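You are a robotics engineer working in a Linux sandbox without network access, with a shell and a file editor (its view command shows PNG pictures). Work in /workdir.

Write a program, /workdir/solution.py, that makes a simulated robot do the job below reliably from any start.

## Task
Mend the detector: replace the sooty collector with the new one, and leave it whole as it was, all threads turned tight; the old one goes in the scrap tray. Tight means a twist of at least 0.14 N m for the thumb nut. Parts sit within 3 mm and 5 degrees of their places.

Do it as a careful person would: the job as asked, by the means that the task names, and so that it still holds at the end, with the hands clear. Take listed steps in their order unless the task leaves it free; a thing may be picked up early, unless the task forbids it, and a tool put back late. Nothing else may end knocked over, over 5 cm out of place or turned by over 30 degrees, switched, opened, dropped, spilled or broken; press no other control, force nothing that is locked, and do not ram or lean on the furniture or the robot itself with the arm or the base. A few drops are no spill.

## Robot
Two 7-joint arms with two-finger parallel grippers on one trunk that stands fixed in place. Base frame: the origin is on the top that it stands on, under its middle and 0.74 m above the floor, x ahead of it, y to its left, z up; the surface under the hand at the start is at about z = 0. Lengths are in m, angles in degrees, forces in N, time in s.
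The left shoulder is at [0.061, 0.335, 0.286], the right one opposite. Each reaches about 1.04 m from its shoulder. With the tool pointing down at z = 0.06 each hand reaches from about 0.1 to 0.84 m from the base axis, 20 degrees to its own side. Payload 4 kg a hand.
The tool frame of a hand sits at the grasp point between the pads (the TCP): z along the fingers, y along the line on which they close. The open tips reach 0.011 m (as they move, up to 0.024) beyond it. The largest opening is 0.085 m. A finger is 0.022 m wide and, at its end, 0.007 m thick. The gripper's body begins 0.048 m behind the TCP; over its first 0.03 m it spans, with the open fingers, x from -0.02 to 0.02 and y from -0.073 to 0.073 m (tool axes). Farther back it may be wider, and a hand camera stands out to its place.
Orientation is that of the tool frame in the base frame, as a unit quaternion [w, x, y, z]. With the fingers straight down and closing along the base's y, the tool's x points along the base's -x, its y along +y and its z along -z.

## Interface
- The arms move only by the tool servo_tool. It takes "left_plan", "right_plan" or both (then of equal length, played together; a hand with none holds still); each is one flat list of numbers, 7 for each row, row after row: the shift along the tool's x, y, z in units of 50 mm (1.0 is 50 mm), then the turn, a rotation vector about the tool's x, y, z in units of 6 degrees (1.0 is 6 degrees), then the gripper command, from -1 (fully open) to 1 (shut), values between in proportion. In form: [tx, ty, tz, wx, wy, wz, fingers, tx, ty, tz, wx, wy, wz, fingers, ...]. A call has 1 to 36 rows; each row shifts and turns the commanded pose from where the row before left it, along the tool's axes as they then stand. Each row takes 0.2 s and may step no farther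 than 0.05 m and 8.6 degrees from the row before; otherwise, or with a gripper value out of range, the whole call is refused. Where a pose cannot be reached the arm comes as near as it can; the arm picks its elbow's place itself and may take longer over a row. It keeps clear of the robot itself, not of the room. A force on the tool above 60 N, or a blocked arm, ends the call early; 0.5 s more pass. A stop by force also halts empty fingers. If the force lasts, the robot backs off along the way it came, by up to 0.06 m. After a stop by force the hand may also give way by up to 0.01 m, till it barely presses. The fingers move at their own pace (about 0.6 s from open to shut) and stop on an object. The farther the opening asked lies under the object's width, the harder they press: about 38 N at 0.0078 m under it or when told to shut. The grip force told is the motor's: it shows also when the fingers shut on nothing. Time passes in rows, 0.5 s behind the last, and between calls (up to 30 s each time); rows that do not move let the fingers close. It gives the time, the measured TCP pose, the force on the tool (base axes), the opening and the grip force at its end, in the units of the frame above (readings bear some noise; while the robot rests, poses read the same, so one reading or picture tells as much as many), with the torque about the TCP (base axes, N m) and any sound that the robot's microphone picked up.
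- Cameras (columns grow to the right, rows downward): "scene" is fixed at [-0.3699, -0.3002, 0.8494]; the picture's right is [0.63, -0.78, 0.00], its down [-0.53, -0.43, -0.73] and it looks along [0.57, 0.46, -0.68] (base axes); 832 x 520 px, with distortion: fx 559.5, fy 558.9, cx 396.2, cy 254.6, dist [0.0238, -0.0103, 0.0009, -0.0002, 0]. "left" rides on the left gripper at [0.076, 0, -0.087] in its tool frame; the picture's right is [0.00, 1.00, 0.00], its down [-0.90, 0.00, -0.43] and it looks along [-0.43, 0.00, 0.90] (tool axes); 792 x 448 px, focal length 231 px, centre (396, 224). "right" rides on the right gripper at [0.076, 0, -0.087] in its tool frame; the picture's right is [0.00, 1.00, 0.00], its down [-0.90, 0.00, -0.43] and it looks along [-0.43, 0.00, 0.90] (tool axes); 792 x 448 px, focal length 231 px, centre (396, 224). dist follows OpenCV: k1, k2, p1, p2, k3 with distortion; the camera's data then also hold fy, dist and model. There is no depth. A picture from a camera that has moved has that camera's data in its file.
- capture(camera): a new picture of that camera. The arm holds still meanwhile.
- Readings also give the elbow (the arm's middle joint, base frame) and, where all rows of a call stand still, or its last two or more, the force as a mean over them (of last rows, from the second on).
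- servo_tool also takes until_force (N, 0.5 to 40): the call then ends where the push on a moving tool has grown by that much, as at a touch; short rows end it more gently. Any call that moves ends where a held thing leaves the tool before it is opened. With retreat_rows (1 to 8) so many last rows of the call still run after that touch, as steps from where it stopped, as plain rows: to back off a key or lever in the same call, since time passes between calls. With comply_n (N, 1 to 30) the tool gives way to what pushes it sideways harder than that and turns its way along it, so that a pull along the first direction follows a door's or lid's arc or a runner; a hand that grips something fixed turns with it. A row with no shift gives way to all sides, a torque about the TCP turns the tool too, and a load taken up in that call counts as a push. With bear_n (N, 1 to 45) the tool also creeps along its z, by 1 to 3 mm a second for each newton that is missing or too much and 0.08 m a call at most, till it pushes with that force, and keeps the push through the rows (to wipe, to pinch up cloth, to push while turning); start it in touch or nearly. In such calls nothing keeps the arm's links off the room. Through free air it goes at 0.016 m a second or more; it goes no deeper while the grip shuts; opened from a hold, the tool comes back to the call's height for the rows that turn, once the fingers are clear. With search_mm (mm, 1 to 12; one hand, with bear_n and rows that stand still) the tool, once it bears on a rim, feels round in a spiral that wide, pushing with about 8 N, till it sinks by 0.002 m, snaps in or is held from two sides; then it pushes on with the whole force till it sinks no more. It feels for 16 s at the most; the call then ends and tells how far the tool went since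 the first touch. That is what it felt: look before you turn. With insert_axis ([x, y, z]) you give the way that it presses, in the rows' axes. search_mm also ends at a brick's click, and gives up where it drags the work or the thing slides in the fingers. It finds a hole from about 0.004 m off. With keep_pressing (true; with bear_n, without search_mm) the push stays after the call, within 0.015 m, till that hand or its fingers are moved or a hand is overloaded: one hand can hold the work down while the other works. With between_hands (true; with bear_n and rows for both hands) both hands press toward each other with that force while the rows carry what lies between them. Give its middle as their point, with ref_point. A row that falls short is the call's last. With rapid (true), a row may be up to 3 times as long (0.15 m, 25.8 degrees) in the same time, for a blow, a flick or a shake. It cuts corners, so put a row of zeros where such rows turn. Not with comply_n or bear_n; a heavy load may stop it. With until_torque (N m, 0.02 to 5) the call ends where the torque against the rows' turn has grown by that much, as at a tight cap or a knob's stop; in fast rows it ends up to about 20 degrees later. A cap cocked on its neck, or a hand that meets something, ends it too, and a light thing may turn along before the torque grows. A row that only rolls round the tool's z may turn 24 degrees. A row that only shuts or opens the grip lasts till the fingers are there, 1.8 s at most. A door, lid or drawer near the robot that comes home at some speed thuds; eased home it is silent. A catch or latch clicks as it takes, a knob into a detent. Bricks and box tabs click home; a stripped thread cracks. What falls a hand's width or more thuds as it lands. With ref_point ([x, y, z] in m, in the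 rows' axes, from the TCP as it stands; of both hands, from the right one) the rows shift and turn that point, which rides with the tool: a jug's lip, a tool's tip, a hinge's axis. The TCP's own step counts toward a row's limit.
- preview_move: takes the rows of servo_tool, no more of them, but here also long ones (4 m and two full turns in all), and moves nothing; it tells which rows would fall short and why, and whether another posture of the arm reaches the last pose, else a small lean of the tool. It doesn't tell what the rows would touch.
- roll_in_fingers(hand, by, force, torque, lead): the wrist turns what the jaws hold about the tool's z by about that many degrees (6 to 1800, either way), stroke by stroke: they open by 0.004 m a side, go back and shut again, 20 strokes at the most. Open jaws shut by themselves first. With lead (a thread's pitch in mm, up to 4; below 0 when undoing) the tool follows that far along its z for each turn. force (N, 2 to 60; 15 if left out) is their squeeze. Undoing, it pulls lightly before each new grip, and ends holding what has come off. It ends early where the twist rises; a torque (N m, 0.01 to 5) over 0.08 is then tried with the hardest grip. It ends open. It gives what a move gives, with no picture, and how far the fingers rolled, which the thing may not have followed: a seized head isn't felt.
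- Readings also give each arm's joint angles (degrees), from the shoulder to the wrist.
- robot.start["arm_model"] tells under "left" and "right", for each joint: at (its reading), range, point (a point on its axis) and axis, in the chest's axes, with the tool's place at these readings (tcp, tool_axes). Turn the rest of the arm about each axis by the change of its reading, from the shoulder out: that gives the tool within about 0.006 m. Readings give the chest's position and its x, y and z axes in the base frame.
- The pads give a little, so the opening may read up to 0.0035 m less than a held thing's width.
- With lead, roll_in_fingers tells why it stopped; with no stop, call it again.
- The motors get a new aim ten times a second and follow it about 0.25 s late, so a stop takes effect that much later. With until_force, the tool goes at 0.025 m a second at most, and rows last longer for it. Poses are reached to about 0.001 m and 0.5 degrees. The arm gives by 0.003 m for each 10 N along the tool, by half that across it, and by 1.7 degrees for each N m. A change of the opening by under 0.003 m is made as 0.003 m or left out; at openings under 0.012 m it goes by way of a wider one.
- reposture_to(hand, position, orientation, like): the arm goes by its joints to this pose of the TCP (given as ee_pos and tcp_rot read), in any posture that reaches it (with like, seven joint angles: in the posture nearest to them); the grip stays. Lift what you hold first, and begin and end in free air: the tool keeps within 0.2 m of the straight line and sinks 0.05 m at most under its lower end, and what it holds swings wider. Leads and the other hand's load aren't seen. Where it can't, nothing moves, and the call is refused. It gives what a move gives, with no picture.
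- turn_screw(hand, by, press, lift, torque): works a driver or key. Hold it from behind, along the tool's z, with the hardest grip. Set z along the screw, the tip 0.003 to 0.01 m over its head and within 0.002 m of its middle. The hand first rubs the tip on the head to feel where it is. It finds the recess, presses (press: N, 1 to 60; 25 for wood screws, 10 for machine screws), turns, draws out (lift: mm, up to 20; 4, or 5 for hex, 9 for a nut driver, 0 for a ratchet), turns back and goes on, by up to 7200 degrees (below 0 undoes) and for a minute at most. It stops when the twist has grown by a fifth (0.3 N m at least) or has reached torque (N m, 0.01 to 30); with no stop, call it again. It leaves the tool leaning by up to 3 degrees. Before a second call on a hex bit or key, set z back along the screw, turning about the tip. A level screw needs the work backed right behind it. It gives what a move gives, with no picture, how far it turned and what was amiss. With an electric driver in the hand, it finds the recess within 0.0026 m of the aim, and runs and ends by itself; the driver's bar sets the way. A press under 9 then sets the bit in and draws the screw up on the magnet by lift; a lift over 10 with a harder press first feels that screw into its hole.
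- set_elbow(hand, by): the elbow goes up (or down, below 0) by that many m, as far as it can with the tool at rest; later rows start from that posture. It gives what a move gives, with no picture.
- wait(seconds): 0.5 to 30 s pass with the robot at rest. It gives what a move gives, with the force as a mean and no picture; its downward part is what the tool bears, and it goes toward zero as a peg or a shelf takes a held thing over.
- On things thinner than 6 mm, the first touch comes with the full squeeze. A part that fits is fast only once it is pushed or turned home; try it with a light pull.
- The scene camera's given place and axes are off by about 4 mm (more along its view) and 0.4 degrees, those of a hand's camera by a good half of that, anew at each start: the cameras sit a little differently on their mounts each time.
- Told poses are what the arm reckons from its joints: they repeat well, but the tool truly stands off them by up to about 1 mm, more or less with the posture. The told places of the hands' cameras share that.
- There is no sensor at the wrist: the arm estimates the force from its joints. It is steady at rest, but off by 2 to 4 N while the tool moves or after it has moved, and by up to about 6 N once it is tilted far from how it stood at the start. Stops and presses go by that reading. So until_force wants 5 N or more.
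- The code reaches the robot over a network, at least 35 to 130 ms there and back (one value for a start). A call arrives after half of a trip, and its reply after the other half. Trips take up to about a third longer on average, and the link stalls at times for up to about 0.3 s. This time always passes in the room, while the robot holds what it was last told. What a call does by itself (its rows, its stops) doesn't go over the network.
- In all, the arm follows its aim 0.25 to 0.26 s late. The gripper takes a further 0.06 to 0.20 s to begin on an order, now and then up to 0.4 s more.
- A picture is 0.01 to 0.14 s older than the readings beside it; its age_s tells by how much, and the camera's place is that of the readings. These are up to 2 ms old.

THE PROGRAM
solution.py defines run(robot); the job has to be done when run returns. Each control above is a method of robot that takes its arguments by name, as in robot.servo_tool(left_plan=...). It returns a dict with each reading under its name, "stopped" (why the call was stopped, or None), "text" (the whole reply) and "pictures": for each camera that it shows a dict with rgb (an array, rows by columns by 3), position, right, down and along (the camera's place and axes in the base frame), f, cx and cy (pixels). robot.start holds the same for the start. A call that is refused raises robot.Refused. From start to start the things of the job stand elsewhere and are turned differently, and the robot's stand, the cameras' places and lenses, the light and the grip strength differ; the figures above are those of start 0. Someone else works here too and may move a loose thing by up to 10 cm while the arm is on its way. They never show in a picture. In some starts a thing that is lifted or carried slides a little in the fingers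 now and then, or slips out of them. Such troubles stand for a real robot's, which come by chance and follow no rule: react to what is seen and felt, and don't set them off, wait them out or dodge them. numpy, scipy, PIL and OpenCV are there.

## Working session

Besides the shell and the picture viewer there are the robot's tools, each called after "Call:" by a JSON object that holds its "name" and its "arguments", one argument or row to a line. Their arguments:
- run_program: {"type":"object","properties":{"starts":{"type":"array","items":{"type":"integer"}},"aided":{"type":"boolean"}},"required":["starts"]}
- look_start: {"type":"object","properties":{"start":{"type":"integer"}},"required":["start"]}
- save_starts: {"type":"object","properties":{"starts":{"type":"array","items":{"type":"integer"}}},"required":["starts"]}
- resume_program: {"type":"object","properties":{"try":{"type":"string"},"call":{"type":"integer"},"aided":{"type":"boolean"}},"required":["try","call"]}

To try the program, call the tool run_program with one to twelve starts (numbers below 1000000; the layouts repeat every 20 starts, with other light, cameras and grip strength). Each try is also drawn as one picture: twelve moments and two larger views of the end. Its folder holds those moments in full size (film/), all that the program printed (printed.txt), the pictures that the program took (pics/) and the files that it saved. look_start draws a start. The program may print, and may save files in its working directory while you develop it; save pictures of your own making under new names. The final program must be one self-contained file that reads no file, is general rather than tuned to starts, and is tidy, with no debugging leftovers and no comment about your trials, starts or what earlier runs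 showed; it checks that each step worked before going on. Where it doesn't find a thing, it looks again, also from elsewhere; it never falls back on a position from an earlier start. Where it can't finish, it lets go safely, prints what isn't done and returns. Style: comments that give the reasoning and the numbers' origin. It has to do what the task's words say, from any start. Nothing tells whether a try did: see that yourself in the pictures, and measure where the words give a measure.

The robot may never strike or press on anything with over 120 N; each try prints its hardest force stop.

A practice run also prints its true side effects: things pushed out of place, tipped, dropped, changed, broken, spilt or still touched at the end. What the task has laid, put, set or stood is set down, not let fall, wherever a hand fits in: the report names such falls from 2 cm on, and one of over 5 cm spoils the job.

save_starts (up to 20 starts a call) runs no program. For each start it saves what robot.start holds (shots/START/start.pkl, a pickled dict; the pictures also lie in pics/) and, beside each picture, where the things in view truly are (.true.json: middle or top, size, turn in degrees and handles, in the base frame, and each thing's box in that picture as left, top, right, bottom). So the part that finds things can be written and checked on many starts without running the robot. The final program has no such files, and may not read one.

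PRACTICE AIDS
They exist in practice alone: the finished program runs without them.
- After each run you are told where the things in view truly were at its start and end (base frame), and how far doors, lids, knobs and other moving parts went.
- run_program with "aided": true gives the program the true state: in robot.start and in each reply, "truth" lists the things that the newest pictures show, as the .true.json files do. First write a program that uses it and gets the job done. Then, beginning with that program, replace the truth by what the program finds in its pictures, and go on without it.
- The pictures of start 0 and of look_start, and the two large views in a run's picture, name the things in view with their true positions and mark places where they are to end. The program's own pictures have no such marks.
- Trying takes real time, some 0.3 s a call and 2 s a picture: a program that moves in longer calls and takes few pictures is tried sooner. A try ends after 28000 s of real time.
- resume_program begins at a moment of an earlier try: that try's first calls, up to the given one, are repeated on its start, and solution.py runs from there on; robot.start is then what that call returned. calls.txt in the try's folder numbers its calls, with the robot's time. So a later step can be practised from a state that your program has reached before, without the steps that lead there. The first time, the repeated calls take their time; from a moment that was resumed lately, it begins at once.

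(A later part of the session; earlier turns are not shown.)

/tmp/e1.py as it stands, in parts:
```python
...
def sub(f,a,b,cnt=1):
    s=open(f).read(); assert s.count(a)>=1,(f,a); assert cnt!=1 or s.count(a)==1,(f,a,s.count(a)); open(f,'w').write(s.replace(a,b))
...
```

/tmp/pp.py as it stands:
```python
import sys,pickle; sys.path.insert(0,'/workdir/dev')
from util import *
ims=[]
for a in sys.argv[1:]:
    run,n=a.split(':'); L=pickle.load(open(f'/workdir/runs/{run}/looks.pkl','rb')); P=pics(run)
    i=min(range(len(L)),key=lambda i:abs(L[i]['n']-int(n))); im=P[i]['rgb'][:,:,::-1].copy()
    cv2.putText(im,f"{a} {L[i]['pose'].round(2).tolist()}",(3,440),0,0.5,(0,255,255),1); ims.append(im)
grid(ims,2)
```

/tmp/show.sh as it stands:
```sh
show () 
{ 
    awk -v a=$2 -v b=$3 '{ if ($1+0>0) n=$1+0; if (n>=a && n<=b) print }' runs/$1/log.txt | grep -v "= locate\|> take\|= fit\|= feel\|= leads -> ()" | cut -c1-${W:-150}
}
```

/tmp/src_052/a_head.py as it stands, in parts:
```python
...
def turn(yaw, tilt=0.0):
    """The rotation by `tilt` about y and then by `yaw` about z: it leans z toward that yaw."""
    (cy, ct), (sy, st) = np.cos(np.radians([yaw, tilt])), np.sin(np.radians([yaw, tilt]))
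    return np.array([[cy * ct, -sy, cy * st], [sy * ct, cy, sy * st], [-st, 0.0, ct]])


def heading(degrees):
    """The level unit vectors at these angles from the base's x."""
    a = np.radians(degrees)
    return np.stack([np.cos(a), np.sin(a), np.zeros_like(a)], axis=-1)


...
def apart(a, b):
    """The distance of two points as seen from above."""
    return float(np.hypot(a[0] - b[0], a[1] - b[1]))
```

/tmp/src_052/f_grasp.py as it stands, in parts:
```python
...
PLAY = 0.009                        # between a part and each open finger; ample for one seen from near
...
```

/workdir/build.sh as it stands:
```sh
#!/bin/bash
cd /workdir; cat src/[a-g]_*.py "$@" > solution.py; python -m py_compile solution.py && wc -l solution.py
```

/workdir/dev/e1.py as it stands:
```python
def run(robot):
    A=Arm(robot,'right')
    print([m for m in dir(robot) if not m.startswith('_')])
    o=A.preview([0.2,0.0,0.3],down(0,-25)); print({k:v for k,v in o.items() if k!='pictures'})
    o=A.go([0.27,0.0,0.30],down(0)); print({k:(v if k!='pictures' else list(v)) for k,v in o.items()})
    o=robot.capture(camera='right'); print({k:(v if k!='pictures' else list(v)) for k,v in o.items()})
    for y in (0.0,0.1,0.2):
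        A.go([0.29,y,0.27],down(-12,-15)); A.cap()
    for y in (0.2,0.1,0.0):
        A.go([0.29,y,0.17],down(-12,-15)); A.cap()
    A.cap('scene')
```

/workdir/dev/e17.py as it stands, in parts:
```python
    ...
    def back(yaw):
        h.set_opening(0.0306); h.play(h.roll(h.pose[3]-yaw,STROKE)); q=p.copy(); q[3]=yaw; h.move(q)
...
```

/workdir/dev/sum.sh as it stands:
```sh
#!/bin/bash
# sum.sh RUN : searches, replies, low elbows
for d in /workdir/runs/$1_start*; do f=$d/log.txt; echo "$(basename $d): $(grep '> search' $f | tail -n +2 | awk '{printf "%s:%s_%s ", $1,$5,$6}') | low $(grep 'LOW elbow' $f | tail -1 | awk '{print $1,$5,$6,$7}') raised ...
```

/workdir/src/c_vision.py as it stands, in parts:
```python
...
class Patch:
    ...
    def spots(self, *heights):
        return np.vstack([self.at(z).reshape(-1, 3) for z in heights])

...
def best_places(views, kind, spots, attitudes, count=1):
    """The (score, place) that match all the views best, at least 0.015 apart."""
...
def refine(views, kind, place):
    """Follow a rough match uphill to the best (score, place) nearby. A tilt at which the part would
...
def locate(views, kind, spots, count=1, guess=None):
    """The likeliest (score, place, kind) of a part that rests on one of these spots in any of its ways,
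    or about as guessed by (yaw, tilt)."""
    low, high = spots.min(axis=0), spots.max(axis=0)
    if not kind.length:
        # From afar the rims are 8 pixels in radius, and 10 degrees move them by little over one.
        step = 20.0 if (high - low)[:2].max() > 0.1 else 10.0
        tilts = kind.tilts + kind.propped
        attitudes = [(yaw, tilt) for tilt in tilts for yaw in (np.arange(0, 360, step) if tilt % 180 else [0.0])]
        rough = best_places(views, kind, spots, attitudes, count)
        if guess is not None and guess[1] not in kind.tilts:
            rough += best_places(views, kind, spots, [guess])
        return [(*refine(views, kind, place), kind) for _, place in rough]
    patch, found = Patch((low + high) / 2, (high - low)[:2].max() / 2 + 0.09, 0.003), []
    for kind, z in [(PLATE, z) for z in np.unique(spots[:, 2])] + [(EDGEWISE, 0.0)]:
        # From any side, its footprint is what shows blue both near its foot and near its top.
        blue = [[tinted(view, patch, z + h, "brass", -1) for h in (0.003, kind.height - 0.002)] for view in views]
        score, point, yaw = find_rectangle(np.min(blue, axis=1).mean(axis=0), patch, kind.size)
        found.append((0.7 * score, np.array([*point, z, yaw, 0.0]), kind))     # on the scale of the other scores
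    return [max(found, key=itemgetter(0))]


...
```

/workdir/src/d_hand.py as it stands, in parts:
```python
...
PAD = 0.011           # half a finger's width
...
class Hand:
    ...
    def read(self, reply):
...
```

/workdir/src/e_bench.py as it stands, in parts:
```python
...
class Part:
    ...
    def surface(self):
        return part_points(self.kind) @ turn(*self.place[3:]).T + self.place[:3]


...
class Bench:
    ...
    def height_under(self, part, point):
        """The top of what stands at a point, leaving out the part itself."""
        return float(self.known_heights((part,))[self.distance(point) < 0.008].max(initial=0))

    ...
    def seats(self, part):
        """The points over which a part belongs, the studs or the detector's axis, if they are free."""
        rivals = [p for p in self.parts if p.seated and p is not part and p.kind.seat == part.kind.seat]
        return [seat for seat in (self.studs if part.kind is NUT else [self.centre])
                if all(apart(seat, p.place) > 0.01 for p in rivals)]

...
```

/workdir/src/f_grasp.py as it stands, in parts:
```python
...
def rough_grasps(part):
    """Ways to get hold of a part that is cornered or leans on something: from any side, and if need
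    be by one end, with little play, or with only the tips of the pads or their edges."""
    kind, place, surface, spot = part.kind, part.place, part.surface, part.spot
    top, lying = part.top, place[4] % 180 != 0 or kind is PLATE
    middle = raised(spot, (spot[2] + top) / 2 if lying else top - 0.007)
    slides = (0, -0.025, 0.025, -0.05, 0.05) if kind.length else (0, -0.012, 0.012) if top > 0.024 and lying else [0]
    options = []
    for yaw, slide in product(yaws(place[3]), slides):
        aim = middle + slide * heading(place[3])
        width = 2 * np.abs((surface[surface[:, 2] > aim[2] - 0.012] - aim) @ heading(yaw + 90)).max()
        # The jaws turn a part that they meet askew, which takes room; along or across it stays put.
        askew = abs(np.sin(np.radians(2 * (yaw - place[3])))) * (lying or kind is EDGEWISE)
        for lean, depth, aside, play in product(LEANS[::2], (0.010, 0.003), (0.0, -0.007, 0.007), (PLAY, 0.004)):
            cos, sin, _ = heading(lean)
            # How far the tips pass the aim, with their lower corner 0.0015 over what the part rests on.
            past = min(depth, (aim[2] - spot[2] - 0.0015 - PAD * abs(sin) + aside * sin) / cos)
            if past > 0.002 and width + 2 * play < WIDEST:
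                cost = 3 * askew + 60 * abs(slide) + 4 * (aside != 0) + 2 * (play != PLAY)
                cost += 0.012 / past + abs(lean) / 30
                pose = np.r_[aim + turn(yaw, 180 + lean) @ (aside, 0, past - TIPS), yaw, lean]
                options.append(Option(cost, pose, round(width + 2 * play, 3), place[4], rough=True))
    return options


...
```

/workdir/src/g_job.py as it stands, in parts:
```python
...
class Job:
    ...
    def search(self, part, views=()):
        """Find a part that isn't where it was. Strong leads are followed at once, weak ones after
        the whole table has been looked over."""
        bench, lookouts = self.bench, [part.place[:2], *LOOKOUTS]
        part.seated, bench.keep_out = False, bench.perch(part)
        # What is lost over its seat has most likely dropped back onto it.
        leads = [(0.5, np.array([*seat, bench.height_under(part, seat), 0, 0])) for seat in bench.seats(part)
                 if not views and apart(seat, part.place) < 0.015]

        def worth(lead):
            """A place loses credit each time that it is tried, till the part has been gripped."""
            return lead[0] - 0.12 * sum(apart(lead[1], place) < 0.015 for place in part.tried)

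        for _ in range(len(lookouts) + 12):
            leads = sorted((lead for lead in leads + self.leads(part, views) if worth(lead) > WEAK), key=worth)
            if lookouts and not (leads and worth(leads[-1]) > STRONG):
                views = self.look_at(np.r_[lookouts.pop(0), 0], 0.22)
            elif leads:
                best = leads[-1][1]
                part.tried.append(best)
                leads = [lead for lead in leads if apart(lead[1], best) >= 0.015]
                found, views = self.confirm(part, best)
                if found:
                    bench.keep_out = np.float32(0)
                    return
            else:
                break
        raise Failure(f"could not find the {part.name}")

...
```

```bash
cd /workdir; cat > /tmp/x.py <<'E'
exec(open('/tmp/e1.py').read())
sub(C,'''    """The likeliest (score, place, kind) of a part that rests on one of these spots in any of its ways,
    or about as guessed by (yaw, tilt)."""
    low, high = spots.min(axis=0), spots.max(axis=0)
    if not kind.length:
        # From afar the rims are 8 pixels in radius, and 10 degrees move them by little over one.
        step = 20.0 if (high - low)[:2].max() > 0.1 else 10.0
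        tilts = kind.tilts + kind.propped
        attitudes = [(yaw, tilt) for tilt in tilts for yaw in (np.arange(0, 360, step) if tilt % 180 else [0.0])]
        rough = best_places(views, kind, spots, attitudes, count)
        if guess is not None and guess[1] not in kind.tilts:
            rough += best_places(views, kind, spots, [guess])
        return [(*refine(views, kind, place), kind) for _, place in rough]
''','''    """The likeliest (score, place, kind) of a part that rests on one of these spots in any of its ways.
    With a guess of its (yaw, tilt), it is taken to be seen from near."""
    low, high = spots.min(axis=0), spots.max(axis=0)
    if not kind.length:
        # From afar the rims are 8 pixels in radius, and 10 degrees move them by little over one.
        turns = np.arange(0, 360, 20.0 if guess is None else 10.0)
        ways = [[(yaw, tilt) for yaw in (turns if tilt % 180 else [0.0])] for tilt in kind.tilts + kind.propped]
        if guess is None:
            rough = best_places(views, kind, spots, sum(ways, []), count)
        else:
            # A leaning part matches none of the ways well at first, so the best of each is followed up.
            levels = [level for level in (spots[spots[:, 2] == 0], spots[spots[:, 2] != 0]) if len(level)]
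            ways += [[guess]] * (guess[1] not in kind.tilts)
            rough = [best_places(views, kind, level, way)[0] for level, way in product(levels, ways)]
        return [(*refine(views, kind, place), kind) for _, place in rough]
''')
E
python /tmp/x.py; cat /tmp/e1.py | head -20; ./build.sh dev/shim.py /tmp/res.py; grep -n "locate(" src/*.py
```

```text
import re
def sub(f,a,b,cnt=1):
    s=open(f).read(); assert s.count(a)>=1,(f,a); assert cnt!=1 or s.count(a)==1,(f,a,s.count(a)); open(f,'w').write(s.replace(a,b))
B,C,D,E,F,G=[f'/workdir/src/{n}.py' for n in ('b_parts','c_vision','d_hand','e_bench','f_grasp','g_job')]
A='/workdir/src/a_head.py'
2117 solution.py
src/c_vision.py:257:def locate(views, kind, spots, count=1, guess=None):
src/g_job.py:250:        score, place, kind = max(locate(views, part.kind, spots, guess=part.place[3:]), key=itemgetter(0))
src/g_job.py:266:            for score, place, _ in locate([view], part.kind, spots, count=4) if len(spots) else []:
```

Call:
{"name": "resume_program", "arguments": {
  "try": "052_start419",
  "call": 314,
  "aided": true
}}

```text
start 419: the program ran to its end; ended at 1257 s after 192 calls; force stops 0; side effects: none; picture: runs/057_start419/film.png
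truly, at the start (base frame, m): new collector middle [0.148, 0.03, 0.022], turned 59.0 degrees; detector chimney middle [0.062, -0.135, 0.083], turned 90.0 degrees; clamp plate middle [0.062, -0.135, 0.085], turned 90.0 degrees; thumb nut middle [0.062, -0.185, 0.097], turned 90.0 degrees; thumb nut middle [0.062, -0.085, 0.097], turned 90.0 degrees; scrap tray top [0.082, 0.165, 0.004], turned 90.0 degrees
truly, at the end (base frame, m): insulator ring middle [0.062, -0.135, 0.049], turned 92.0 degrees; new collector middle [0.215, -0.031, 0.015], turned 104.0 degrees; insulator ring middle [0.142, -0.184, 0.007], turned 151.0 degrees; detector chimney middle [0.222, -0.201, 0.033], turned 90.0 degrees; clamp plate middle [0.222, -0.025, 0.005], turned 91.0 degrees; thumb nut middle [0.174, -0.12, 0.007], turned 155.0 degrees; thumb nut middle [0.141, -0.057, 0.007], turned 175.0 degrees; sooty collector middle [0.079, 0.137, 0.026], turned 32.0 degrees; scrap tray top [0.082, 0.165, 0.004], turned 90.0 degrees; scrap tray middle [0.082, 0.165, 0.013], turned 90.0 degrees; leaflet middle [-0.239, -0.089, 0.133], turned 93.0 degrees
Stopped while recover: could not find the new collector.
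Not done: recover.
```

```bash
cd /workdir; . /tmp/show.sh; W=190 show 057_start419 0 100 | grep -v preview | grep -v "= leads" | head -60
```

```text
0 t=0 STEP setup
          T 
5 t=559 = find_tray -> None ([0.0810 0.1620] 88.000) 
5 t=559 > search new collector
7 t=565   = approach -> O(0.0 [0.2357 -0.0185 0.2200 30.0 0.0] t0 g0) 
11 t=583   = approach -> O(0.0 [0.2217 0.0125 0.2200 30.0 0.0] t0 g0) 
15 t=602   = approach -> O(0.0 [0.2217 0.1725 0.2200 30.0 0.0] t0 g0) 
19 t=622   = approach -> O(0.0 [0.2217 -0.1475 0.2200 30.0 0.0] t0 g0) 
21 t=623   > confirm new collector [0.1941 -0.0336 0.0245 6.0 98.5]
23 t=641     = approach -> O(0.0 [0.2374 -0.0188 0.0962 30.0 0.0] t0 g0) 
27 t=648     = approach -> O(0.0 [0.2033 -0.0097 0.0962 120.0 0.0] t0 g0) 
29 t=649     = sight -> True new collector [0.1938 -0.0333 0.0248 8.7 113.4] 
          T new c[0.214, -0.031, 0.016]y116.0t113 cpu9
29 t=649   < confirm -> (True (V V)) 
29 t=649 STEP recover
          T insul[0.062, -0.135, 0.049]y92.0t0 new c[0.214, -0.031, 0.016]y116.0t113 insul[0.142, -0.184, 0.007]y151.0t0 detec[0.222, -0.201, 0.033]y90.0t0 clamp[0.222, -0.025, 0.005]y91.0t0
29 t=649 > carry new collector f
30 t=659     = approach -> None 
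32 t=666     = approach -> O(3.9 [0.2256 -0.0285 0.0308 98.7 0.0] t113 g79 ROUGH) 
35 t=668     = sight -> True new collector [0.1930 -0.0283 0.0145 0.0 98.5] 
          T new c[0.214, -0.031, 0.016]y116.0t113 
35 t=668     > confirm new collector [0.1930 -0.0283 0.0145 0.0 98.5]
37 t=674       = approach -> O(0.0 [0.2148 -0.0033 0.0862 90.0 0.0] t0 g0) 
41 t=680       = approach -> O(0.0 [0.1898 -0.0283 0.0862 180.0 0.0] t0 g0) 
43 t=681       = sight -> True new collector [0.1937 -0.0329 0.0245 7.4 112.9] 
          T new c[0.214, -0.031, 0.016]y116.0t113 cpu9
43 t=681     < confirm -> (True (V V)) 
44 t=691     = approach -> None 
46 t=698     = approach -> O(4.0 [0.2138 -0.0303 0.0377 187.4 0.0] t113 g44 ROUGH) 
50 t=702     = reach_for -> (O(4.0 [0.2138 -0.0303 0.0377 187.4 0.0] t113 g44 ROUGH) False) new collector [0.1937 -0.0329 0.0245 7.4 112.9] cpu25
52 t=704     = grip -> None 25.500 [-0.0200 0.0000 0.0129] 112.892 -112.892 False 
53    reply ['stopped in row 5 (left hand): the held thing left the tool; the commanded pose is now the measured one']
53 t=706     ! feel Lost 
53 t=706   ! take Lost 
54 t=708   > search new collector
56 t=711     = approach -> O(0.0 [0.1687 -0.0335 0.2200 180.0 0.0] t0 g0) 
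58 t=712     > confirm new collector [0.1531 -0.1703 0.0443 180.0 162.0]
60 t=728       = approach -> O(1.5 [0.1213 -0.1703 0.1068 180.0 0.0] t0 g0) 
64 t=734       = approach -> O(1.5 [0.1463 -0.1453 0.1068 90.0 0.0] t0 g0) 
66 t=736       = sight -> False new collector [0.1531 -0.1703 0.0443 180.0 162.0] 
          T new c[0.215, -0.031, 0.015]y104.0t113 cpu3
66 t=736     < confirm -> (False (V V)) 
68 t=757     = approach -> O(0.0 [0.2000 0.0250 0.2200 90.0 0.0] t0 g0) 
72 t=777     = approach -> O(0.0 [0.2000 0.1850 0.2200 90.0 0.0] t0 g0) 
76 t=798     = approach -> O(0.0 [0.2000 -0.1350 0.2200 90.0 0.0] t0 g0) 
78 t=799     > confirm new collector [0.1457 -0.0736 0.0443 106.1 161.5]
80 t=816       = approach -> O(1.5 [0.1438 -0.0419 0.1068 90.0 0.0] t0 g0) 
84 t=822       = approach -> O(1.5 [0.1188 -0.0669 0.1068 180.0 0.0] t0 g0) 
86 t=823       = sight -> False new collector [0.1457 -0.0736 0.0443 106.1 161.5] 
          T new c[0.215, -0.031, 0.015]y104.0t113 cpu3
86 t=823     < confirm -> (False (V V)) 
88 t=848     = approach -> O(0.0 [0.0550 0.1200 0.2200 180.0 0.0] t0 g0) 
90 t=849     > confirm new collector [0.1769 -0.1238 0.0066 106.0 56.0]
92 t=865       = approach -> O(1.5 [0.1468 -0.1063 0.0979 180.0 0.0] t0 g0) 
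96 t=871       = approach -> O(1.5 [0.1718 -0.0813 0.0979 90.0 0.0] t0 g0) 
98 t=872       = sight -> False new collector [0.1769 -0.1238 0.0066 106.0 56.0] 
          T new c[0.215, -0.031, 0.015]y104.0t113 cpu3
98 t=872     < confirm -> (False (V V)) 
98 t=872     > confirm new collector [0.1413 -0.1568 0.0383 -95.9 138.6]
100 t=894       = approach -> O(3.0 [0.1398 -0.1463 0.1036 90.0 0.0] t0 g0) 
```

```bash
cd /workdir; cat > /tmp/x.py <<'E'
exec(open('/tmp/e1.py').read())
sub(F,'''        width = 2 * np.abs((surface[surface[:, 2] > aim[2] - 0.012] - aim) @ heading(yaw + 90)).max()
''','''        along, across, _ = np.abs((surface[surface[:, 2] > aim[2] - 0.012] - aim) @ turn(yaw)).T
        width = 2 * across.max()
        # A flange that the pads only catch with their edges is squeezed out of them.
        grazed = np.ptp([across[along < PAD + more].max(initial=0) for more in (-0.003, 0.003)]) > 0.003
''')
sub(F,'''                cost = 3 * askew + 60 * abs(slide) + 4 * (aside != 0) + 2 * (play != PLAY)
''','''                cost = 3 * askew + 60 * abs(slide) + 4 * (aside != 0) + 2 * (play != PLAY) + 2 * grazed
''')
sub(G,'''        # What is lost over its seat has most likely dropped back onto it.
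        leads = [(0.5, np.array([*seat, bench.height_under(part, seat), 0, 0])) for seat in bench.seats(part)
                 if not views and apart(seat, part.place) < 0.015]
''','''        # What is lost over its seat, or over the place where it was last found, has most likely dropped back.
        leads = [(0.5, np.array([*seat, bench.height_under(part, seat), 0, 0])) for seat in bench.seats(part)]
        leads += [(0.6, place) for place in part.tried[-1:]]
        leads = [lead for lead in leads if not views and apart(lead[1], part.place) < 0.015]
''')
E
python /tmp/x.py; ./build.sh dev/shim.py /tmp/res.py
```

```text
2121 solution.py
```

Call:
{"name": "resume_program", "arguments": {
  "try": "052_start419",
  "call": 314,
  "aided": true
}}

```text
start 419: the program ran to its end; ended at 1181 s after 213 calls; force stops 0; side effects: none; picture: runs/058_start419/film.png
truly, at the start (base frame, m): new collector middle [0.148, 0.03, 0.022], turned 59.0 degrees; detector chimney middle [0.062, -0.135, 0.083], turned 90.0 degrees; clamp plate middle [0.062, -0.135, 0.085], turned 90.0 degrees; thumb nut middle [0.062, -0.185, 0.097], turned 90.0 degrees; thumb nut middle [0.062, -0.085, 0.097], turned 90.0 degrees; scrap tray top [0.082, 0.165, 0.004], turned 90.0 degrees
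truly, at the end (base frame, m): insulator ring middle [0.062, -0.135, 0.049], turned 92.0 degrees; new collector middle [0.222, -0.313, 0.022], turned -94.0 degrees; insulator ring middle [0.142, -0.184, 0.007], turned 151.0 degrees; detector chimney middle [0.222, -0.201, 0.033], turned 90.0 degrees; clamp plate middle [0.231, -0.028, 0.005], turned 88.0 degrees; thumb nut middle [0.174, -0.12, 0.007], turned 155.0 degrees; thumb nut middle [0.141, -0.057, 0.007], turned 175.0 degrees; sooty collector middle [0.079, 0.137, 0.026], turned 32.0 degrees; scrap tray top [0.082, 0.165, 0.004], turned 90.0 degrees
The collector is replaced, both nuts are tight and the old collector is in the tray.
```

```bash
cd /workdir; . /tmp/show.sh; W=150 show 058_start419 0 300 | grep -v preview | grep  "grip\|> search\|! \|set_down\|RECOV\|> confirm" | head -40; ./build.sh dev/shim.py
```

```text
5 t=559 > search new collector
21 t=624   > confirm new collector [0.1957 -0.0281 0.0145 3.0 98.5]
41 t=719   > confirm new collector [0.1669 -0.0395 0.0405 -147.2 144.7]
49 t=752   > confirm new collector [0.1777 -0.1023 0.0434 -76.7 155.7]
61 t=816   > confirm new collector [0.1627 -0.1871 0.0429 149.4 153.3]
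69 t=846   > confirm new collector [0.1927 -0.1273 0.0434 136.7 155.7]
77 t=875   > confirm new collector [0.1367 -0.0805 0.0425 70.7 151.7]
93 t=957   > confirm new collector [0.0680 -0.1400 0.0980 0.0 180.0]
101 t=980   > confirm new collector [0.2286 -0.0245 0.0056 171.0 44.0]
119 t=1040     = grip -> None 50.000 [-0.0217 0.0000 0.0123] 98.419 -98.500 False 
125 t=1052     = set_down [0.1419 0.0080 0.0268 150.0 -0.1] -> None [0.1423 0.0089 0.0979 150.2 0.1] 
132 t=1060     > confirm new collector [0.1367 -0.0078 0.0145 57.0 98.5]
154 t=1100     = grip -> None 16.000 [0.0126 0.0000 0.0414] -38.386 0.000 False 
167 t=1122     = set_down [0.1397 0.0161 0.0403 150.0 -38.4] -> None [0.1392 0.0159 0.0911 150.2 -38.5] 
203 t=1155     = grip -> None 16.000 [-0.0003 0.0000 0.0396] 0.159 0.000 True 
204 t=1157   RECOVERED new collector 
211 t=1173     = set_down [0.2219 -0.3121 0.0396 60.0 0.2] -> None [0.2226 -0.3127 0.0893 60.5 0.2] 
2094 solution.py
```

Call:
{"name": "run_program", "arguments": {
  "starts": [427,430,435,436,439,426,421,425,433,438,422,429],
  "aided": true
}}

```text
start 427: the program ran to its end; ended at 1096 s after 624 calls; force stops 0; side effects: none; picture: runs/059_start427/film.png
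truly, at the start (base frame, m): new collector middle [0.017, 0.235, 0.022], turned -124.0 degrees; detector chimney middle [0.138, 0.135, 0.083], turned -90.0 degrees; clamp plate middle [0.138, 0.135, 0.085], turned -90.0 degrees; thumb nut middle [0.138, 0.185, 0.097], turned -90.0 degrees; thumb nut middle [0.138, 0.085, 0.097], turned -90.0 degrees; scrap tray top [0.118, -0.165, 0.004], turned -90.0 degrees; leaflet middle [0.372, 0.019, 0.133], turned -84.0 degrees
truly, at the end (base frame, m): detector chimney middle [0.138, 0.135, 0.083], turned -90.0 degrees; clamp plate middle [0.139, 0.135, 0.085], turned -90.0 degrees; thumb nut middle [0.138, 0.185, 0.097], turned -74.0 degrees; thumb nut middle [0.138, 0.085, 0.097], turned -69.0 degrees; sooty collector middle [0.12, -0.138, 0.026], turned -88.0 degrees; scrap tray top [0.118, -0.165, 0.004], turned -90.0 degrees; scrap tray middle [0.118, -0.165, 0.013], turned -90.0 degrees; leaflet middle [0.372, 0.019, 0.133], turned -84.0 degrees
The collector is replaced, both nuts are tight and the old collector is in the tray.

start 430: the program ran to its end; ended at 1508 s after 925 calls; force stops 0; side effects: none; picture: runs/059_start430/film.png
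truly, at the start (base frame, m): new collector middle [0.045, -0.105, 0.022], turned 128.0 degrees; detector chimney middle [0.138, 0.185, 0.083], turned -90.0 degrees; clamp plate middle [0.138, 0.185, 0.085], turned -90.0 degrees; thumb nut middle [0.138, 0.235, 0.097], turned -90.0 degrees; thumb nut middle [0.138, 0.135, 0.097], turned -90.0 degrees; scrap tray top [0.181, -0.021, 0.004], turned -95.0 degrees; leaflet middle [0.42, 0.073, 0.133], turned -87.0 degrees; scrap tray middle [0.181, -0.021, 0.013], turned -95.0 degrees
truly, at the end (base frame, m): detector chimney middle [0.138, 0.186, 0.083], turned -91.0 degrees; clamp plate middle [0.139, 0.186, 0.085], turned -90.0 degrees; thumb nut middle [0.138, 0.235, 0.097], turned -135.0 degrees; thumb nut middle [0.138, 0.135, 0.097], turned 170.0 degrees; sooty collector middle [0.18, -0.025, 0.026], turned -90.0 degrees; scrap tray top [0.181, -0.021, 0.004], turned -95.0 degrees; scrap tray middle [0.181, -0.021, 0.013], turned -95.0 degrees; leaflet middle [0.42, 0.073, 0.133], turned -87.0 degrees
The collector is replaced, both nuts are tight and the old collector is in the tray.

start 435: the program ran to its end; ended at 1432 s after 880 calls; force stops 0; side effects: none; picture: runs/059_start435/film.png
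truly, at the start (base frame, m): new collector middle [0.162, 0.089, 0.022], turned 103.0 degrees; detector chimney middle [0.038, 0.135, 0.083], turned -90.0 degrees; clamp plate middle [0.038, 0.135, 0.085], turned -90.0 degrees; thumb nut middle [0.038, 0.185, 0.097], turned -90.0 degrees; thumb nut middle [0.038, 0.085, 0.097], turned -90.0 degrees; scrap tray top [0.018, -0.165, 0.004], turned -90.0 degrees; leaflet middle [0.346, 0.171, 0.133], turned -107.0 degrees
truly, at the end (base frame, m): new collector middle [0.038, 0.136, 0.07], turned 104.0 degrees; detector chimney middle [0.038, 0.136, 0.083], turned -90.0 degrees; clamp plate middle [0.038, 0.136, 0.085], turned -91.0 degrees; thumb nut middle [0.038, 0.185, 0.097], turned 40.0 degrees; thumb nut middle [0.038, 0.085, 0.097], turned -113.0 degrees; sooty collector middle [0.031, -0.137, 0.026], turned -61.0 degrees; scrap tray top [0.018, -0.165, 0.004], turned -90.0 degrees; scrap tray middle [0.018, -0.165, 0.013], turned -90.0 degrees; leaflet middle [0.346, 0.171, 0.133], turned -107.0 degrees
The collector is replaced, both nuts are tight and the old collector is in the tray.

start 436: the program ran to its end; ended at 1259 s after 783 calls; force stops 0; side effects: none; picture: runs/059_start436/film.png
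truly, at the start (base frame, m): new collector middle [0.158, -0.009, 0.022], turned 64.0 degrees; detector chimney middle [0.138, 0.185, 0.083], turned -90.0 degrees; clamp plate middle [0.138, 0.185, 0.085], turned -90.0 degrees; thumb nut middle [0.138, 0.235, 0.097], turned -90.0 degrees; thumb nut middle [0.138, 0.135, 0.097], turned -90.0 degrees; sooty collector middle [0.138, 0.185, 0.07], turned -90.0 degrees; scrap tray top [0.118, -0.115, 0.004], turned -90.0 degrees; leaflet middle [0.359, 0.214, 0.133], turned -101.0 degrees; scrap tray middle [0.118, -0.115, 0.013], turned -90.0 degrees
truly, at the end (base frame, m): new collector middle [0.138, 0.185, 0.07], turned 65.0 degrees; detector chimney middle [0.138, 0.186, 0.083], turned -89.0 degrees; clamp plate middle [0.138, 0.186, 0.085], turned -91.0 degrees; thumb nut middle [0.138, 0.235, 0.097], turned -131.0 degrees; thumb nut middle [0.138, 0.135, 0.097], turned -34.0 degrees; sooty collector middle [0.12, -0.092, 0.026], turned -150.0 degrees; scrap tray top [0.118, -0.115, 0.004], turned -90.0 degrees; scrap tray middle [0.118, -0.115, 0.013], turned -90.0 degrees; leaflet middle [0.359, 0.214, 0.133], turned -101.0 degrees
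The collector is replaced, both nuts are tight and the old collector is in the tray.

start 439: the program ran to its end; ended at 1181 s after 680 calls; force stops 0; side effects: none; picture: runs/059_start439/film.png
truly, at the start (base frame, m): detector chimney middle [0.062, -0.135, 0.083], turned 90.0 degrees; clamp plate middle [0.062, -0.135, 0.085], turned 90.0 degrees; thumb nut middle [0.062, -0.185, 0.097], turned 90.0 degrees; thumb nut middle [0.062, -0.085, 0.097], turned 90.0 degrees
truly, at the end (base frame, m): detector chimney middle [0.062, -0.135, 0.083], turned 91.0 degrees; clamp plate middle [0.062, -0.136, 0.085], turned 89.0 degrees; thumb nut middle [0.062, -0.185, 0.097], turned 149.0 degrees; thumb nut middle [0.062, -0.085, 0.097], turned 146.0 degrees; sooty collector middle [0.081, 0.136, 0.026], turned 22.0 degrees; scrap tray top [0.082, 0.165, 0.004], turned 90.0 degrees; scrap tray middle [0.082, 0.165, 0.013], turned 90.0 degrees; leaflet middle [-0.239, -0.089, 0.133], turned 93.0 degrees
The collector is replaced, both nuts are tight and the old collector is in the tray.

start 426: the program ran to its end; ended at 1116 s after 637 calls; force stops 0; side effects: none; picture: runs/059_start426/film.png
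truly, at the start (base frame, m): new collector middle [0.091, -0.031, 0.022], turned -75.0 degrees; detector chimney middle [0.138, 0.135, 0.083], turned -90.0 degrees; clamp plate middle [0.138, 0.135, 0.085], turned -90.0 degrees; thumb nut middle [0.138, 0.185, 0.097], turned -90.0 degrees; thumb nut middle [0.138, 0.085, 0.097], turned -90.0 degrees; scrap tray top [0.118, -0.165, 0.004], turned -90.0 degrees; leaflet middle [0.304, 0.086, 0.133], turned -86.0 degrees
truly, at the end (base frame, m): detector chimney middle [0.138, 0.136, 0.083], turned -89.0 degrees; clamp plate middle [0.139, 0.136, 0.085], turned -90.0 degrees; thumb nut middle [0.138, 0.185, 0.097], turned -67.0 degrees; thumb nut middle [0.138, 0.085, 0.097], turned -37.0 degrees; sooty collector middle [0.118, -0.14, 0.026], turned -103.0 degrees; scrap tray top [0.118, -0.165, 0.004], turned -90.0 degrees; scrap tray middle [0.118, -0.165, 0.013], turned -90.0 degrees; leaflet middle [0.304, 0.086, 0.133], turned -86.0 degrees
The collector is replaced, both nuts are tight and the old collector is in the tray.

start 421: the program ran to its end; ended at 1328 s after 824 calls; force stops 0; side effects: none; picture: runs/059_start421/film.png
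truly, at the start (base frame, m): new collector middle [0.115, 0.117, 0.022], turned -140.0 degrees; detector chimney middle [0.038, 0.135, 0.083], turned -90.0 degrees; clamp plate middle [0.038, 0.135, 0.085], turned -90.0 degrees; thumb nut middle [0.038, 0.185, 0.097], turned -90.0 degrees; thumb nut middle [0.038, 0.085, 0.097], turned -90.0 degrees; scrap tray top [0.018, -0.165, 0.004], turned -90.0 degrees; leaflet middle [0.309, 0.256, 0.133], turned -93.0 degrees
truly, at the end (base frame, m): detector chimney middle [0.038, 0.136, 0.083], turned -90.0 degrees; clamp plate middle [0.039, 0.135, 0.085], turned -90.0 degrees; thumb nut middle [0.038, 0.185, 0.097], turned -35.0 degrees; thumb nut middle [0.038, 0.085, 0.097], turned -79.0 degrees; sooty collector middle [0.032, -0.134, 0.026], turned -66.0 degrees; scrap tray top [0.018, -0.165, 0.004], turned -90.0 degrees; scrap tray middle [0.018, -0.165, 0.013], turned -90.0 degrees
The collector is replaced, both nuts are tight and the old collector is in the tray.

start 425: the program ran to its end; ended at 1242 s after 698 calls; force stops 0; side effects: none; picture: runs/059_start425/film.png
truly, at the start (base frame, m): new collector middle [0.056, -0.145, 0.022], turned 26.0 degrees; detector chimney middle [0.138, 0.085, 0.083], turned -90.0 degrees; clamp plate middle [0.138, 0.085, 0.085], turned -90.0 degrees; thumb nut middle [0.138, 0.135, 0.097], turned -90.0 degrees; thumb nut middle [0.138, 0.035, 0.097], turned -90.0 degrees; scrap tray top [0.184, -0.058, 0.004], turned -179.0 degrees; leaflet middle [0.456, 0.03, 0.133], turned -100.0 degrees
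truly, at the end (base frame, m): new collector middle [0.138, 0.086, 0.07], turned 31.0 degrees; detector chimney middle [0.138, 0.086, 0.083], turned 179.0 degrees; clamp plate middle [0.139, 0.085, 0.085], turned -90.0 degrees; thumb nut middle [0.138, 0.135, 0.097], turned -58.0 degrees; thumb nut middle [0.138, 0.035, 0.097], turned -50.0 degrees; sooty collector middle [0.182, -0.06, 0.026], turned -90.0 degrees; scrap tray top [0.184, -0.058, 0.004], turned -179.0 degrees; scrap tray middle [0.184, -0.058, 0.013], turned -179.0 degrees; leaflet middle [0.456, 0.03, 0.133], turned -100.0 degrees
The collector is replaced, both nuts are tight and the old collector is in the tray.

start 433: the program ran to its end; ended at 1026 s after 574 calls; force stops 0; side effects: none; picture: runs/059_start433/film.png
truly, at the start (base frame, m): new collector middle [0.084, 0.199, 0.022], turned 22.0 degrees; detector chimney middle [0.138, 0.085, 0.083], turned -90.0 degrees; clamp plate middle [0.138, 0.085, 0.085], turned -90.0 degrees; thumb nut middle [0.138, 0.135, 0.097], turned -90.0 degrees; thumb nut middle [0.138, 0.035, 0.097], turned -90.0 degrees; scrap tray top [0.137, -0.103, 0.004], turned 73.0 degrees; leaflet middle [0.445, 0.186, 0.133], turned -84.0 degrees; scrap tray middle [0.137, -0.103, 0.013], turned 73.0 degrees
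truly, at the end (base frame, m): detector chimney middle [0.138, 0.085, 0.083], turned -90.0 degrees; clamp plate middle [0.138, 0.086, 0.085], turned -91.0 degrees; thumb nut middle [0.138, 0.135, 0.097], turned -46.0 degrees; thumb nut middle [0.138, 0.035, 0.097], turned -55.0 degrees; sooty collector middle [0.146, -0.081, 0.026], turned -90.0 degrees; scrap tray top [0.137, -0.103, 0.004], turned 73.0 degrees; scrap tray middle [0.137, -0.103, 0.013], turned 73.0 degrees; leaflet middle [0.445, 0.186, 0.133], turned -84.0 degrees
The collector is replaced, both nuts are tight and the old collector is in the tray.

start 438: the program ran to its end; ended at 1418 s after 781 calls; force stops 0; side effects: none; picture: runs/059_start438/film.png
truly, at the start (base frame, m): new collector middle [0.087, 0.068, 0.022], turned 124.0 degrees; detector chimney middle [0.138, 0.135, 0.083], turned -90.0 degrees; clamp plate middle [0.138, 0.135, 0.085], turned -90.0 degrees; thumb nut middle [0.138, 0.185, 0.097], turned -90.0 degrees; thumb nut middle [0.138, 0.085, 0.097], turned -90.0 degrees; scrap tray top [0.118, -0.165, 0.004], turned -90.0 degrees; leaflet middle [0.426, 0.1, 0.133], turned -84.0 degrees
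truly, at the end (base frame, m): detector chimney middle [0.137, 0.135, 0.083], turned -90.0 degrees; clamp plate middle [0.138, 0.135, 0.085], turned -90.0 degrees; thumb nut middle [0.138, 0.185, 0.097], turned -88.0 degrees; thumb nut middle [0.138, 0.085, 0.097], turned 168.0 degrees; sooty collector middle [0.117, -0.141, 0.026], turned -90.0 degrees; scrap tray top [0.118, -0.165, 0.004], turned -90.0 degrees; scrap tray middle [0.118, -0.165, 0.013], turned -90.0 degrees; leaflet middle [0.426, 0.1, 0.133], turned -84.0 degrees
The collector is replaced, both nuts are tight and the old collector is in the tray.

start 422: the program ran to its end; ended at 499 s after 240 calls; force stops 0; side effects: none; picture: runs/059_start422/film.png
truly, at the start (base frame, m): new collector middle [0.182, -0.018, 0.022], turned 170.0 degrees; detector chimney middle [0.138, 0.135, 0.083], turned -90.0 degrees; clamp plate middle [0.138, 0.135, 0.085], turned -90.0 degrees; thumb nut middle [0.138, 0.185, 0.097], turned -90.0 degrees; thumb nut middle [0.138, 0.085, 0.097], turned -90.0 degrees; scrap tray top [0.118, -0.165, 0.004], turned -90.0 degrees; leaflet middle [0.337, 0.163, 0.133], turned -86.0 degrees
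truly, at the end (base frame, m): 
Stopped while taking off the clamp plate: the clamp plate lies where the hand can't get at it.
Not done: taking off the clamp plate; taking off the chimney; taking off the insulator ring; scrapping the sooty collector; fitting the new collector; fitting the insulator ring; fitting the chimney; fitting the clamp plate; screwing on the first nut; screwing on the second nut; tightening the first nut; checking the scrap tray.

start 429: the program ran to its end; ended at 1150 s after 624 calls; force stops 0; side effects: none; picture: runs/059_start429/film.png
truly, at the start (base frame, m): new collector middle [0.145, 0.011, 0.022], turned 163.0 degrees; detector chimney middle [0.138, 0.135, 0.083], turned -90.0 degrees; clamp plate middle [0.138, 0.135, 0.085], turned -90.0 degrees; thumb nut middle [0.138, 0.185, 0.097], turned -90.0 degrees; thumb nut middle [0.138, 0.085, 0.097], turned -90.0 degrees; scrap tray top [0.118, -0.165, 0.004], turned -90.0 degrees; leaflet middle [0.45, 0.164, 0.133], turned -81.0 degrees; scrap tray middle [0.118, -0.165, 0.013], turned -90.0 degrees
truly, at the end (base frame, m): new collector middle [0.138, 0.135, 0.07], turned 164.0 degrees; detector chimney middle [0.138, 0.136, 0.083], turned -90.0 degrees; clamp plate middle [0.139, 0.136, 0.085], turned -90.0 degrees; thumb nut middle [0.138, 0.185, 0.097], turned -86.0 degrees; thumb nut middle [0.138, 0.085, 0.097], turned -43.0 degrees; sooty collector middle [0.119, -0.139, 0.026], turned -87.0 degrees; scrap tray top [0.118, -0.165, 0.004], turned -90.0 degrees; scrap tray middle [0.118, -0.165, 0.013], turned -90.0 degrees
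The collector is replaced, both nuts are tight and the old collector is in the tray.
```

```bash
cd /workdir; dev/sum.sh 059 | cut -c1-220; . /tmp/show.sh; W=200 show 059_start422 175 240 | grep -v preview | grep -v "= leads" | head -70
```

```text
059_start421:  | low 639 (0.364 -0.059 0.391) raised 0 | fitFalse 1 | sweeps 94 94 94 141 141 94 
673    reply ['the right tool went since the first touch: [0.0, 0.0, -0.0008]']
059_start422: 185:clamp_plate 200:clamp_plate 222:clamp_plate  | low 110 (0.339 -0.057 0.443) raised 0 | fitFalse 0 | sweeps 188 188 
184    reply ['stopped in row 1 (right hand): the held thing left the tool; the commanded pose is now the measured one']
059_start425: 208:chimney_ 318:new_collector  | low 235 (0.315 -0.033 0.441) raised 0 | fitFalse 2 | sweeps 188 188 188 188 188 
207    reply ['heard: thud', 'stopped in row 20 (right hand): the held thing left the tool; the commanded pose is now the measured one']
317    reply ['heard: thud', 'stopped in row 3 (right hand): the held thing left the tool; the commanded pose is now the measured one']
059_start426:  | low 111 (0.340 -0.056 0.440) raised 0 | fitFalse 1 | sweeps 188 141 188 141 188 
059_start427:  | low 319 (0.289 0.007 0.391) raised 0 | fitFalse 2 | sweeps 188 188 188 188 188 
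379    reply ['the right tool went since the first touch: [0.0001, -0.0005, -0.0006]']
059_start429:  | low 171 (0.248 0.015 0.437) raised 0 | fitFalse 2 | sweeps 188 188 188 188 188 
059_start430: 496:insulator_ring  | low 140 (0.322 -0.015 0.381) raised 0 | fitFalse 2 | sweeps 188 47 188 70 188 
781    reply ["right hand out of reach, approached as far as the arm can: row 1 (row 1: the arm would meet the robot's body; short by 0.0 m and 8.0 de
059_start433:  | low  raised 0 | fitFalse 0 | sweeps 188 188 188 188 188 
059_start435: 637:second_thumb  | low  raised 0 | fitFalse 0 | sweeps 94 94 94 94 94 
403    reply ['the right tool went since the first touch: [-0.0002, 0.0, -0.0314]', 'stopped in row 2 (right hand): it sank and bears again, or is hel
059_start436:  | low 99 (0.270 -0.009 0.459) raised 0 | fitFalse 1 | sweeps 188 70 188 70 188 
589    reply ["right hand out of reach, approached as far as the arm can: row 2 (row 2: the arm would meet the robot's body; short by 0.0 m and 13.0 d
059_start438: 441:first_thumb  | low 170 (0.354 -0.063 0.425) raised 0 | fitFalse 1 | sweeps 188 188 188 188 188 188 188 188 
059_start439: 530:second_thumb  | low  raised 0 | fitFalse 0 | sweeps 94 188 141 188 141 
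529    reply ['stopped in row 4 (left hand): the held thing left the tool; the commanded pose is now the measured one']
175 t=363     = approach -> O(0.0 [0.1384 0.1344 0.1045 -90.2 0.0] t0 g60) 
179 t=368     = reach_for -> (O(0.0 [0.1384 0.1344 0.1045 -90.2 0.0] t0 g60) False) clamp plate [0.1384 0.1344 0.0800 89.8 0.0] 
181 t=370     = grip -> None 42.100 [0.0002 0.0000 0.0252] 0.000 0.000 False 
182 t=373   > park 0.000
184    reply ['stopped in row 1 (right hand): the held thing left the tool; the commanded pose is now the measured one']
184 t=376     ! approach Lost 
184 t=376   ! park Lost 
185 t=378   > search clamp plate
185 t=378     > confirm clamp plate [0.1384 0.1344 0.1160 0.0 0.0]
187 t=381       = approach -> O(0.0 [0.1384 0.1094 0.1860 -90.0 0.0] t0 g0) 
191 t=388       = approach -> O(0.0 [0.1634 0.1344 0.1860 0.0 0.0] t0 g0) 
193 t=389       = sight -> True clamp plate [0.2091 0.1357 0.0300 -85.1 0.0] 
          T clamp[0.218, 0.128, 0.005]y-85.0t180 
193 t=389     < confirm -> (True (V V)) 
194 t=392     = approach -> None 
194 t=392     = approach -> None 
194 t=392     ! reach_for Cornered found no clear way to the clamp plate
194 t=392   ! take Cornered found no clear way to the clamp plate
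197 t=401   = approach -> O(1.2 [0.2065 0.1656 0.0640 0.0 0.0] t0 g0) 
200 t=410   > search clamp plate
202 t=415     = approach -> O(0.0 [0.2307 0.0482 0.2200 -30.0 0.0] t0 g0) 
204 t=416     > confirm clamp plate [0.2186 0.1281 0.0000 96.0 0.0]
206 t=424       = approach -> O(1.4 [0.2171 0.1289 0.1031 -30.0 -15.0] t0 g0) 
210 t=431       = approach -> O(1.4 [0.1935 0.0847 0.0901 -120.0 15.0] t0 g0) 
212 t=432       = sight -> True clamp plate [0.2186 0.1263 -0.0000 94.9 0.0] 
          T clamp[0.218, 0.128, 0.005]y-85.0t180 
212 t=432     < confirm -> (True (V V)) 
213 t=434     = approach -> None 
213 t=434     = approach -> None 
213 t=434     ! reach_for Cornered found no clear way to the clamp plate
213 t=434   ! take Cornered found no clear way to the clamp plate
214 t=440   = approach -> None 
214 t=440   = approach -> None 
219 t=449   = approach -> O(3.9 [0.2238 0.0685 0.0364 -180.0 24.0] t0 g0) 
222 t=456   > search clamp plate
226 t=462     = approach -> O(0.0 [0.1936 0.1013 0.2200 -180.0 0.0] t0 g0) 
228 t=463     > confirm clamp plate [0.2189 0.1256 0.0000 96.0 0.0]
230 t=468       = approach -> O(2.0 [0.1939 0.1256 0.1700 -180.0 0.0] t0 g0) 
234 t=477       = approach -> O(1.4 [0.2174 0.1265 0.1031 -30.0 -15.0] t0 g0) 
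236 t=478       = sight -> True clamp plate [0.2218 0.1265 -0.0000 95.3 0.0] 
          T clamp[0.218, 0.128, 0.005]y-85.0t180 
236 t=478     < confirm -> (True (V V)) 
237 t=480     = approach -> None 
237 t=480     = approach -> None 
237 t=480     ! reach_for Cornered found no clear way to the clamp plate
237 t=480   ! take Cornered found no clear way to the clamp plate
238 t=485   = approach -> None 
238 t=485   = approach -> None 
238 t=485   = approach -> None 
238 t=485   = approach -> None 
238 t=485   = approach -> None 
238 t=485 ! carry Failure the clamp plate lies where the hand can't get at it
238 t=485 > withdraw
END T new c[0.182, -0.018, 0.022]y170.0t0 detec[0.138, 0.135, 0.083]y-90.0t0 clamp[0.218, 0.128, 0.005]y-85.0t180 thumb[0.012, 0.201, 0.007]y-48.0t0 thumb[0.045, 0.137, 0.007]y19.0t0 scrap[0.118, -0.1
```

```bash
cd /workdir; python /tmp/pp.py 059_start422:193 059_start422:202 059_start422:212 059_start422:226; ls runs/059_start422 runs/059_start422/film; python dev/again.py 059_start422 0; python dev/again.py 059_start422 200
```

```text
runs/059_start422:
calls.txt
film
film.png
log.txt
looks.pkl
pics
printed.txt
solution.py
states.pkl

runs/059_start422/film:
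00_0s.png
01_24s.png
02_70s.png
03_98s.png
04_124s.png
05_151s.png
06_189s.png
07_225s.png
08_283s.png
09_352s.png
10_421s.png
11_499s.png
{29: ('take', 'first thumb nut'), 101: ('take', 'second thumb nut')}
('search', 'clamp plate')
```

View /tmp/a.png

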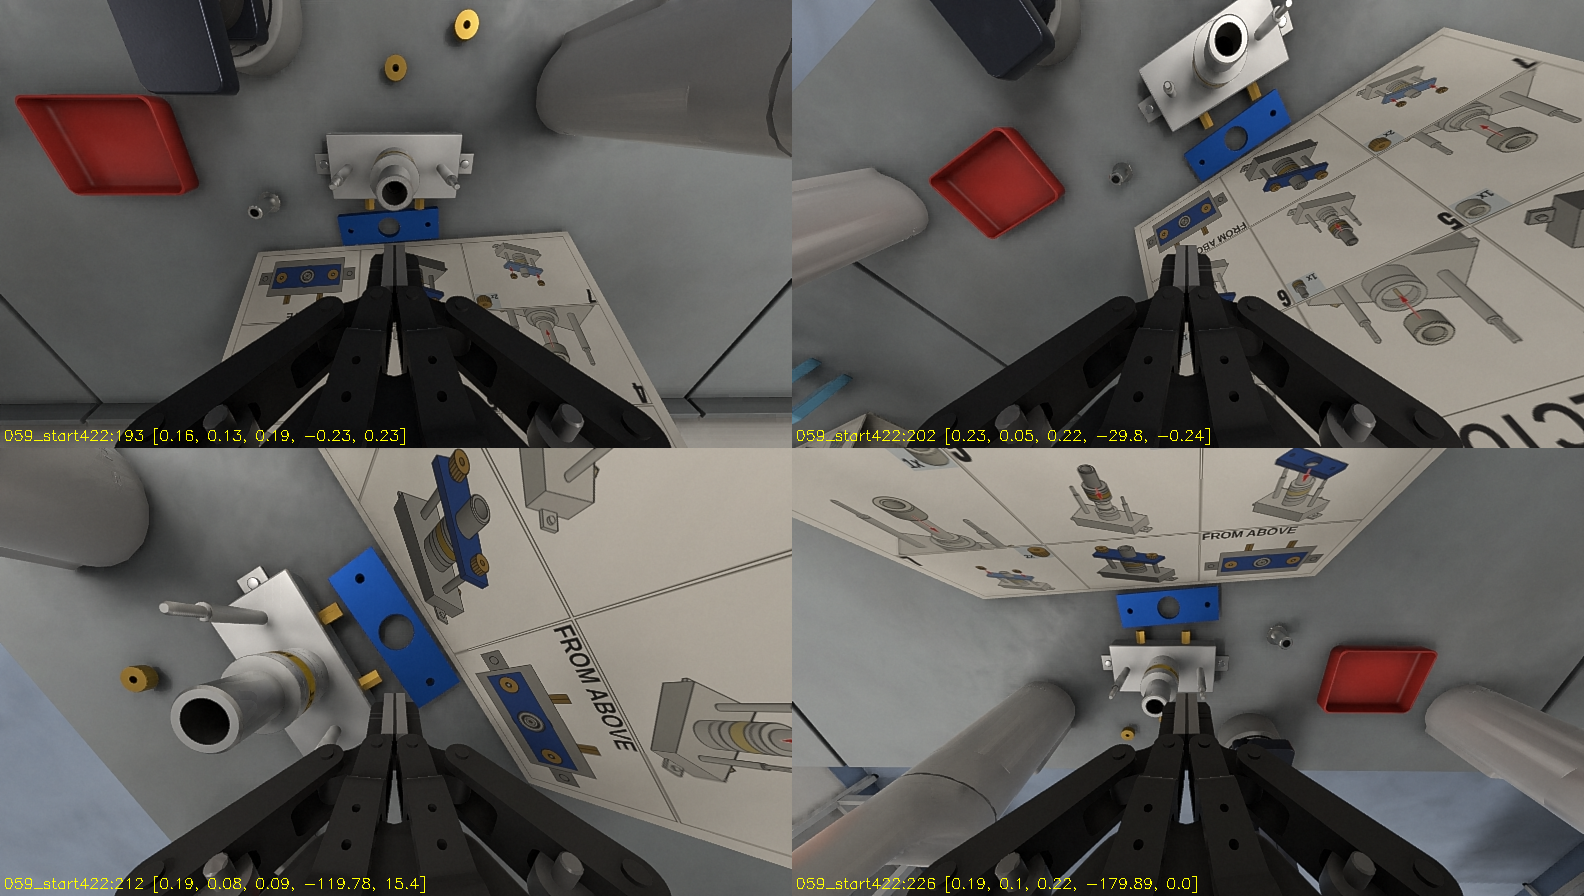

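```bash
cd /workdir; sed -n 215,224p runs/059_start422/calls.txt | cut -c1-420; grep -n "feel" runs/059_start422/log.txt | tail -4; grep -l "> drag\|Cornered" runs/0[3-5]*/log.txt | head -20
```

```text
215 443.4 s preview_move
216 444.8 s servo_tool
217 446.2 s servo_tool
218 447.6 s servo_tool
219 448.7 s servo_tool
220 453.0 s servo_tool
221 454.8 s servo_tool
222 456.0 s servo_tool
223 457.7 s preview_move
224 459.1 s servo_tool
126:182 t=373     = feel 0.156 -> False 155.900 
147:198 t=405   = feel 0.056 -> False 55.400 
169:220 t=453   = feel 0.026 -> True 39.800 
195:240 t=499   = feel 0.250 -> False 250.200 
runs/038_start1/log.txt
runs/052_start416/log.txt
runs/059_start422/log.txt
```

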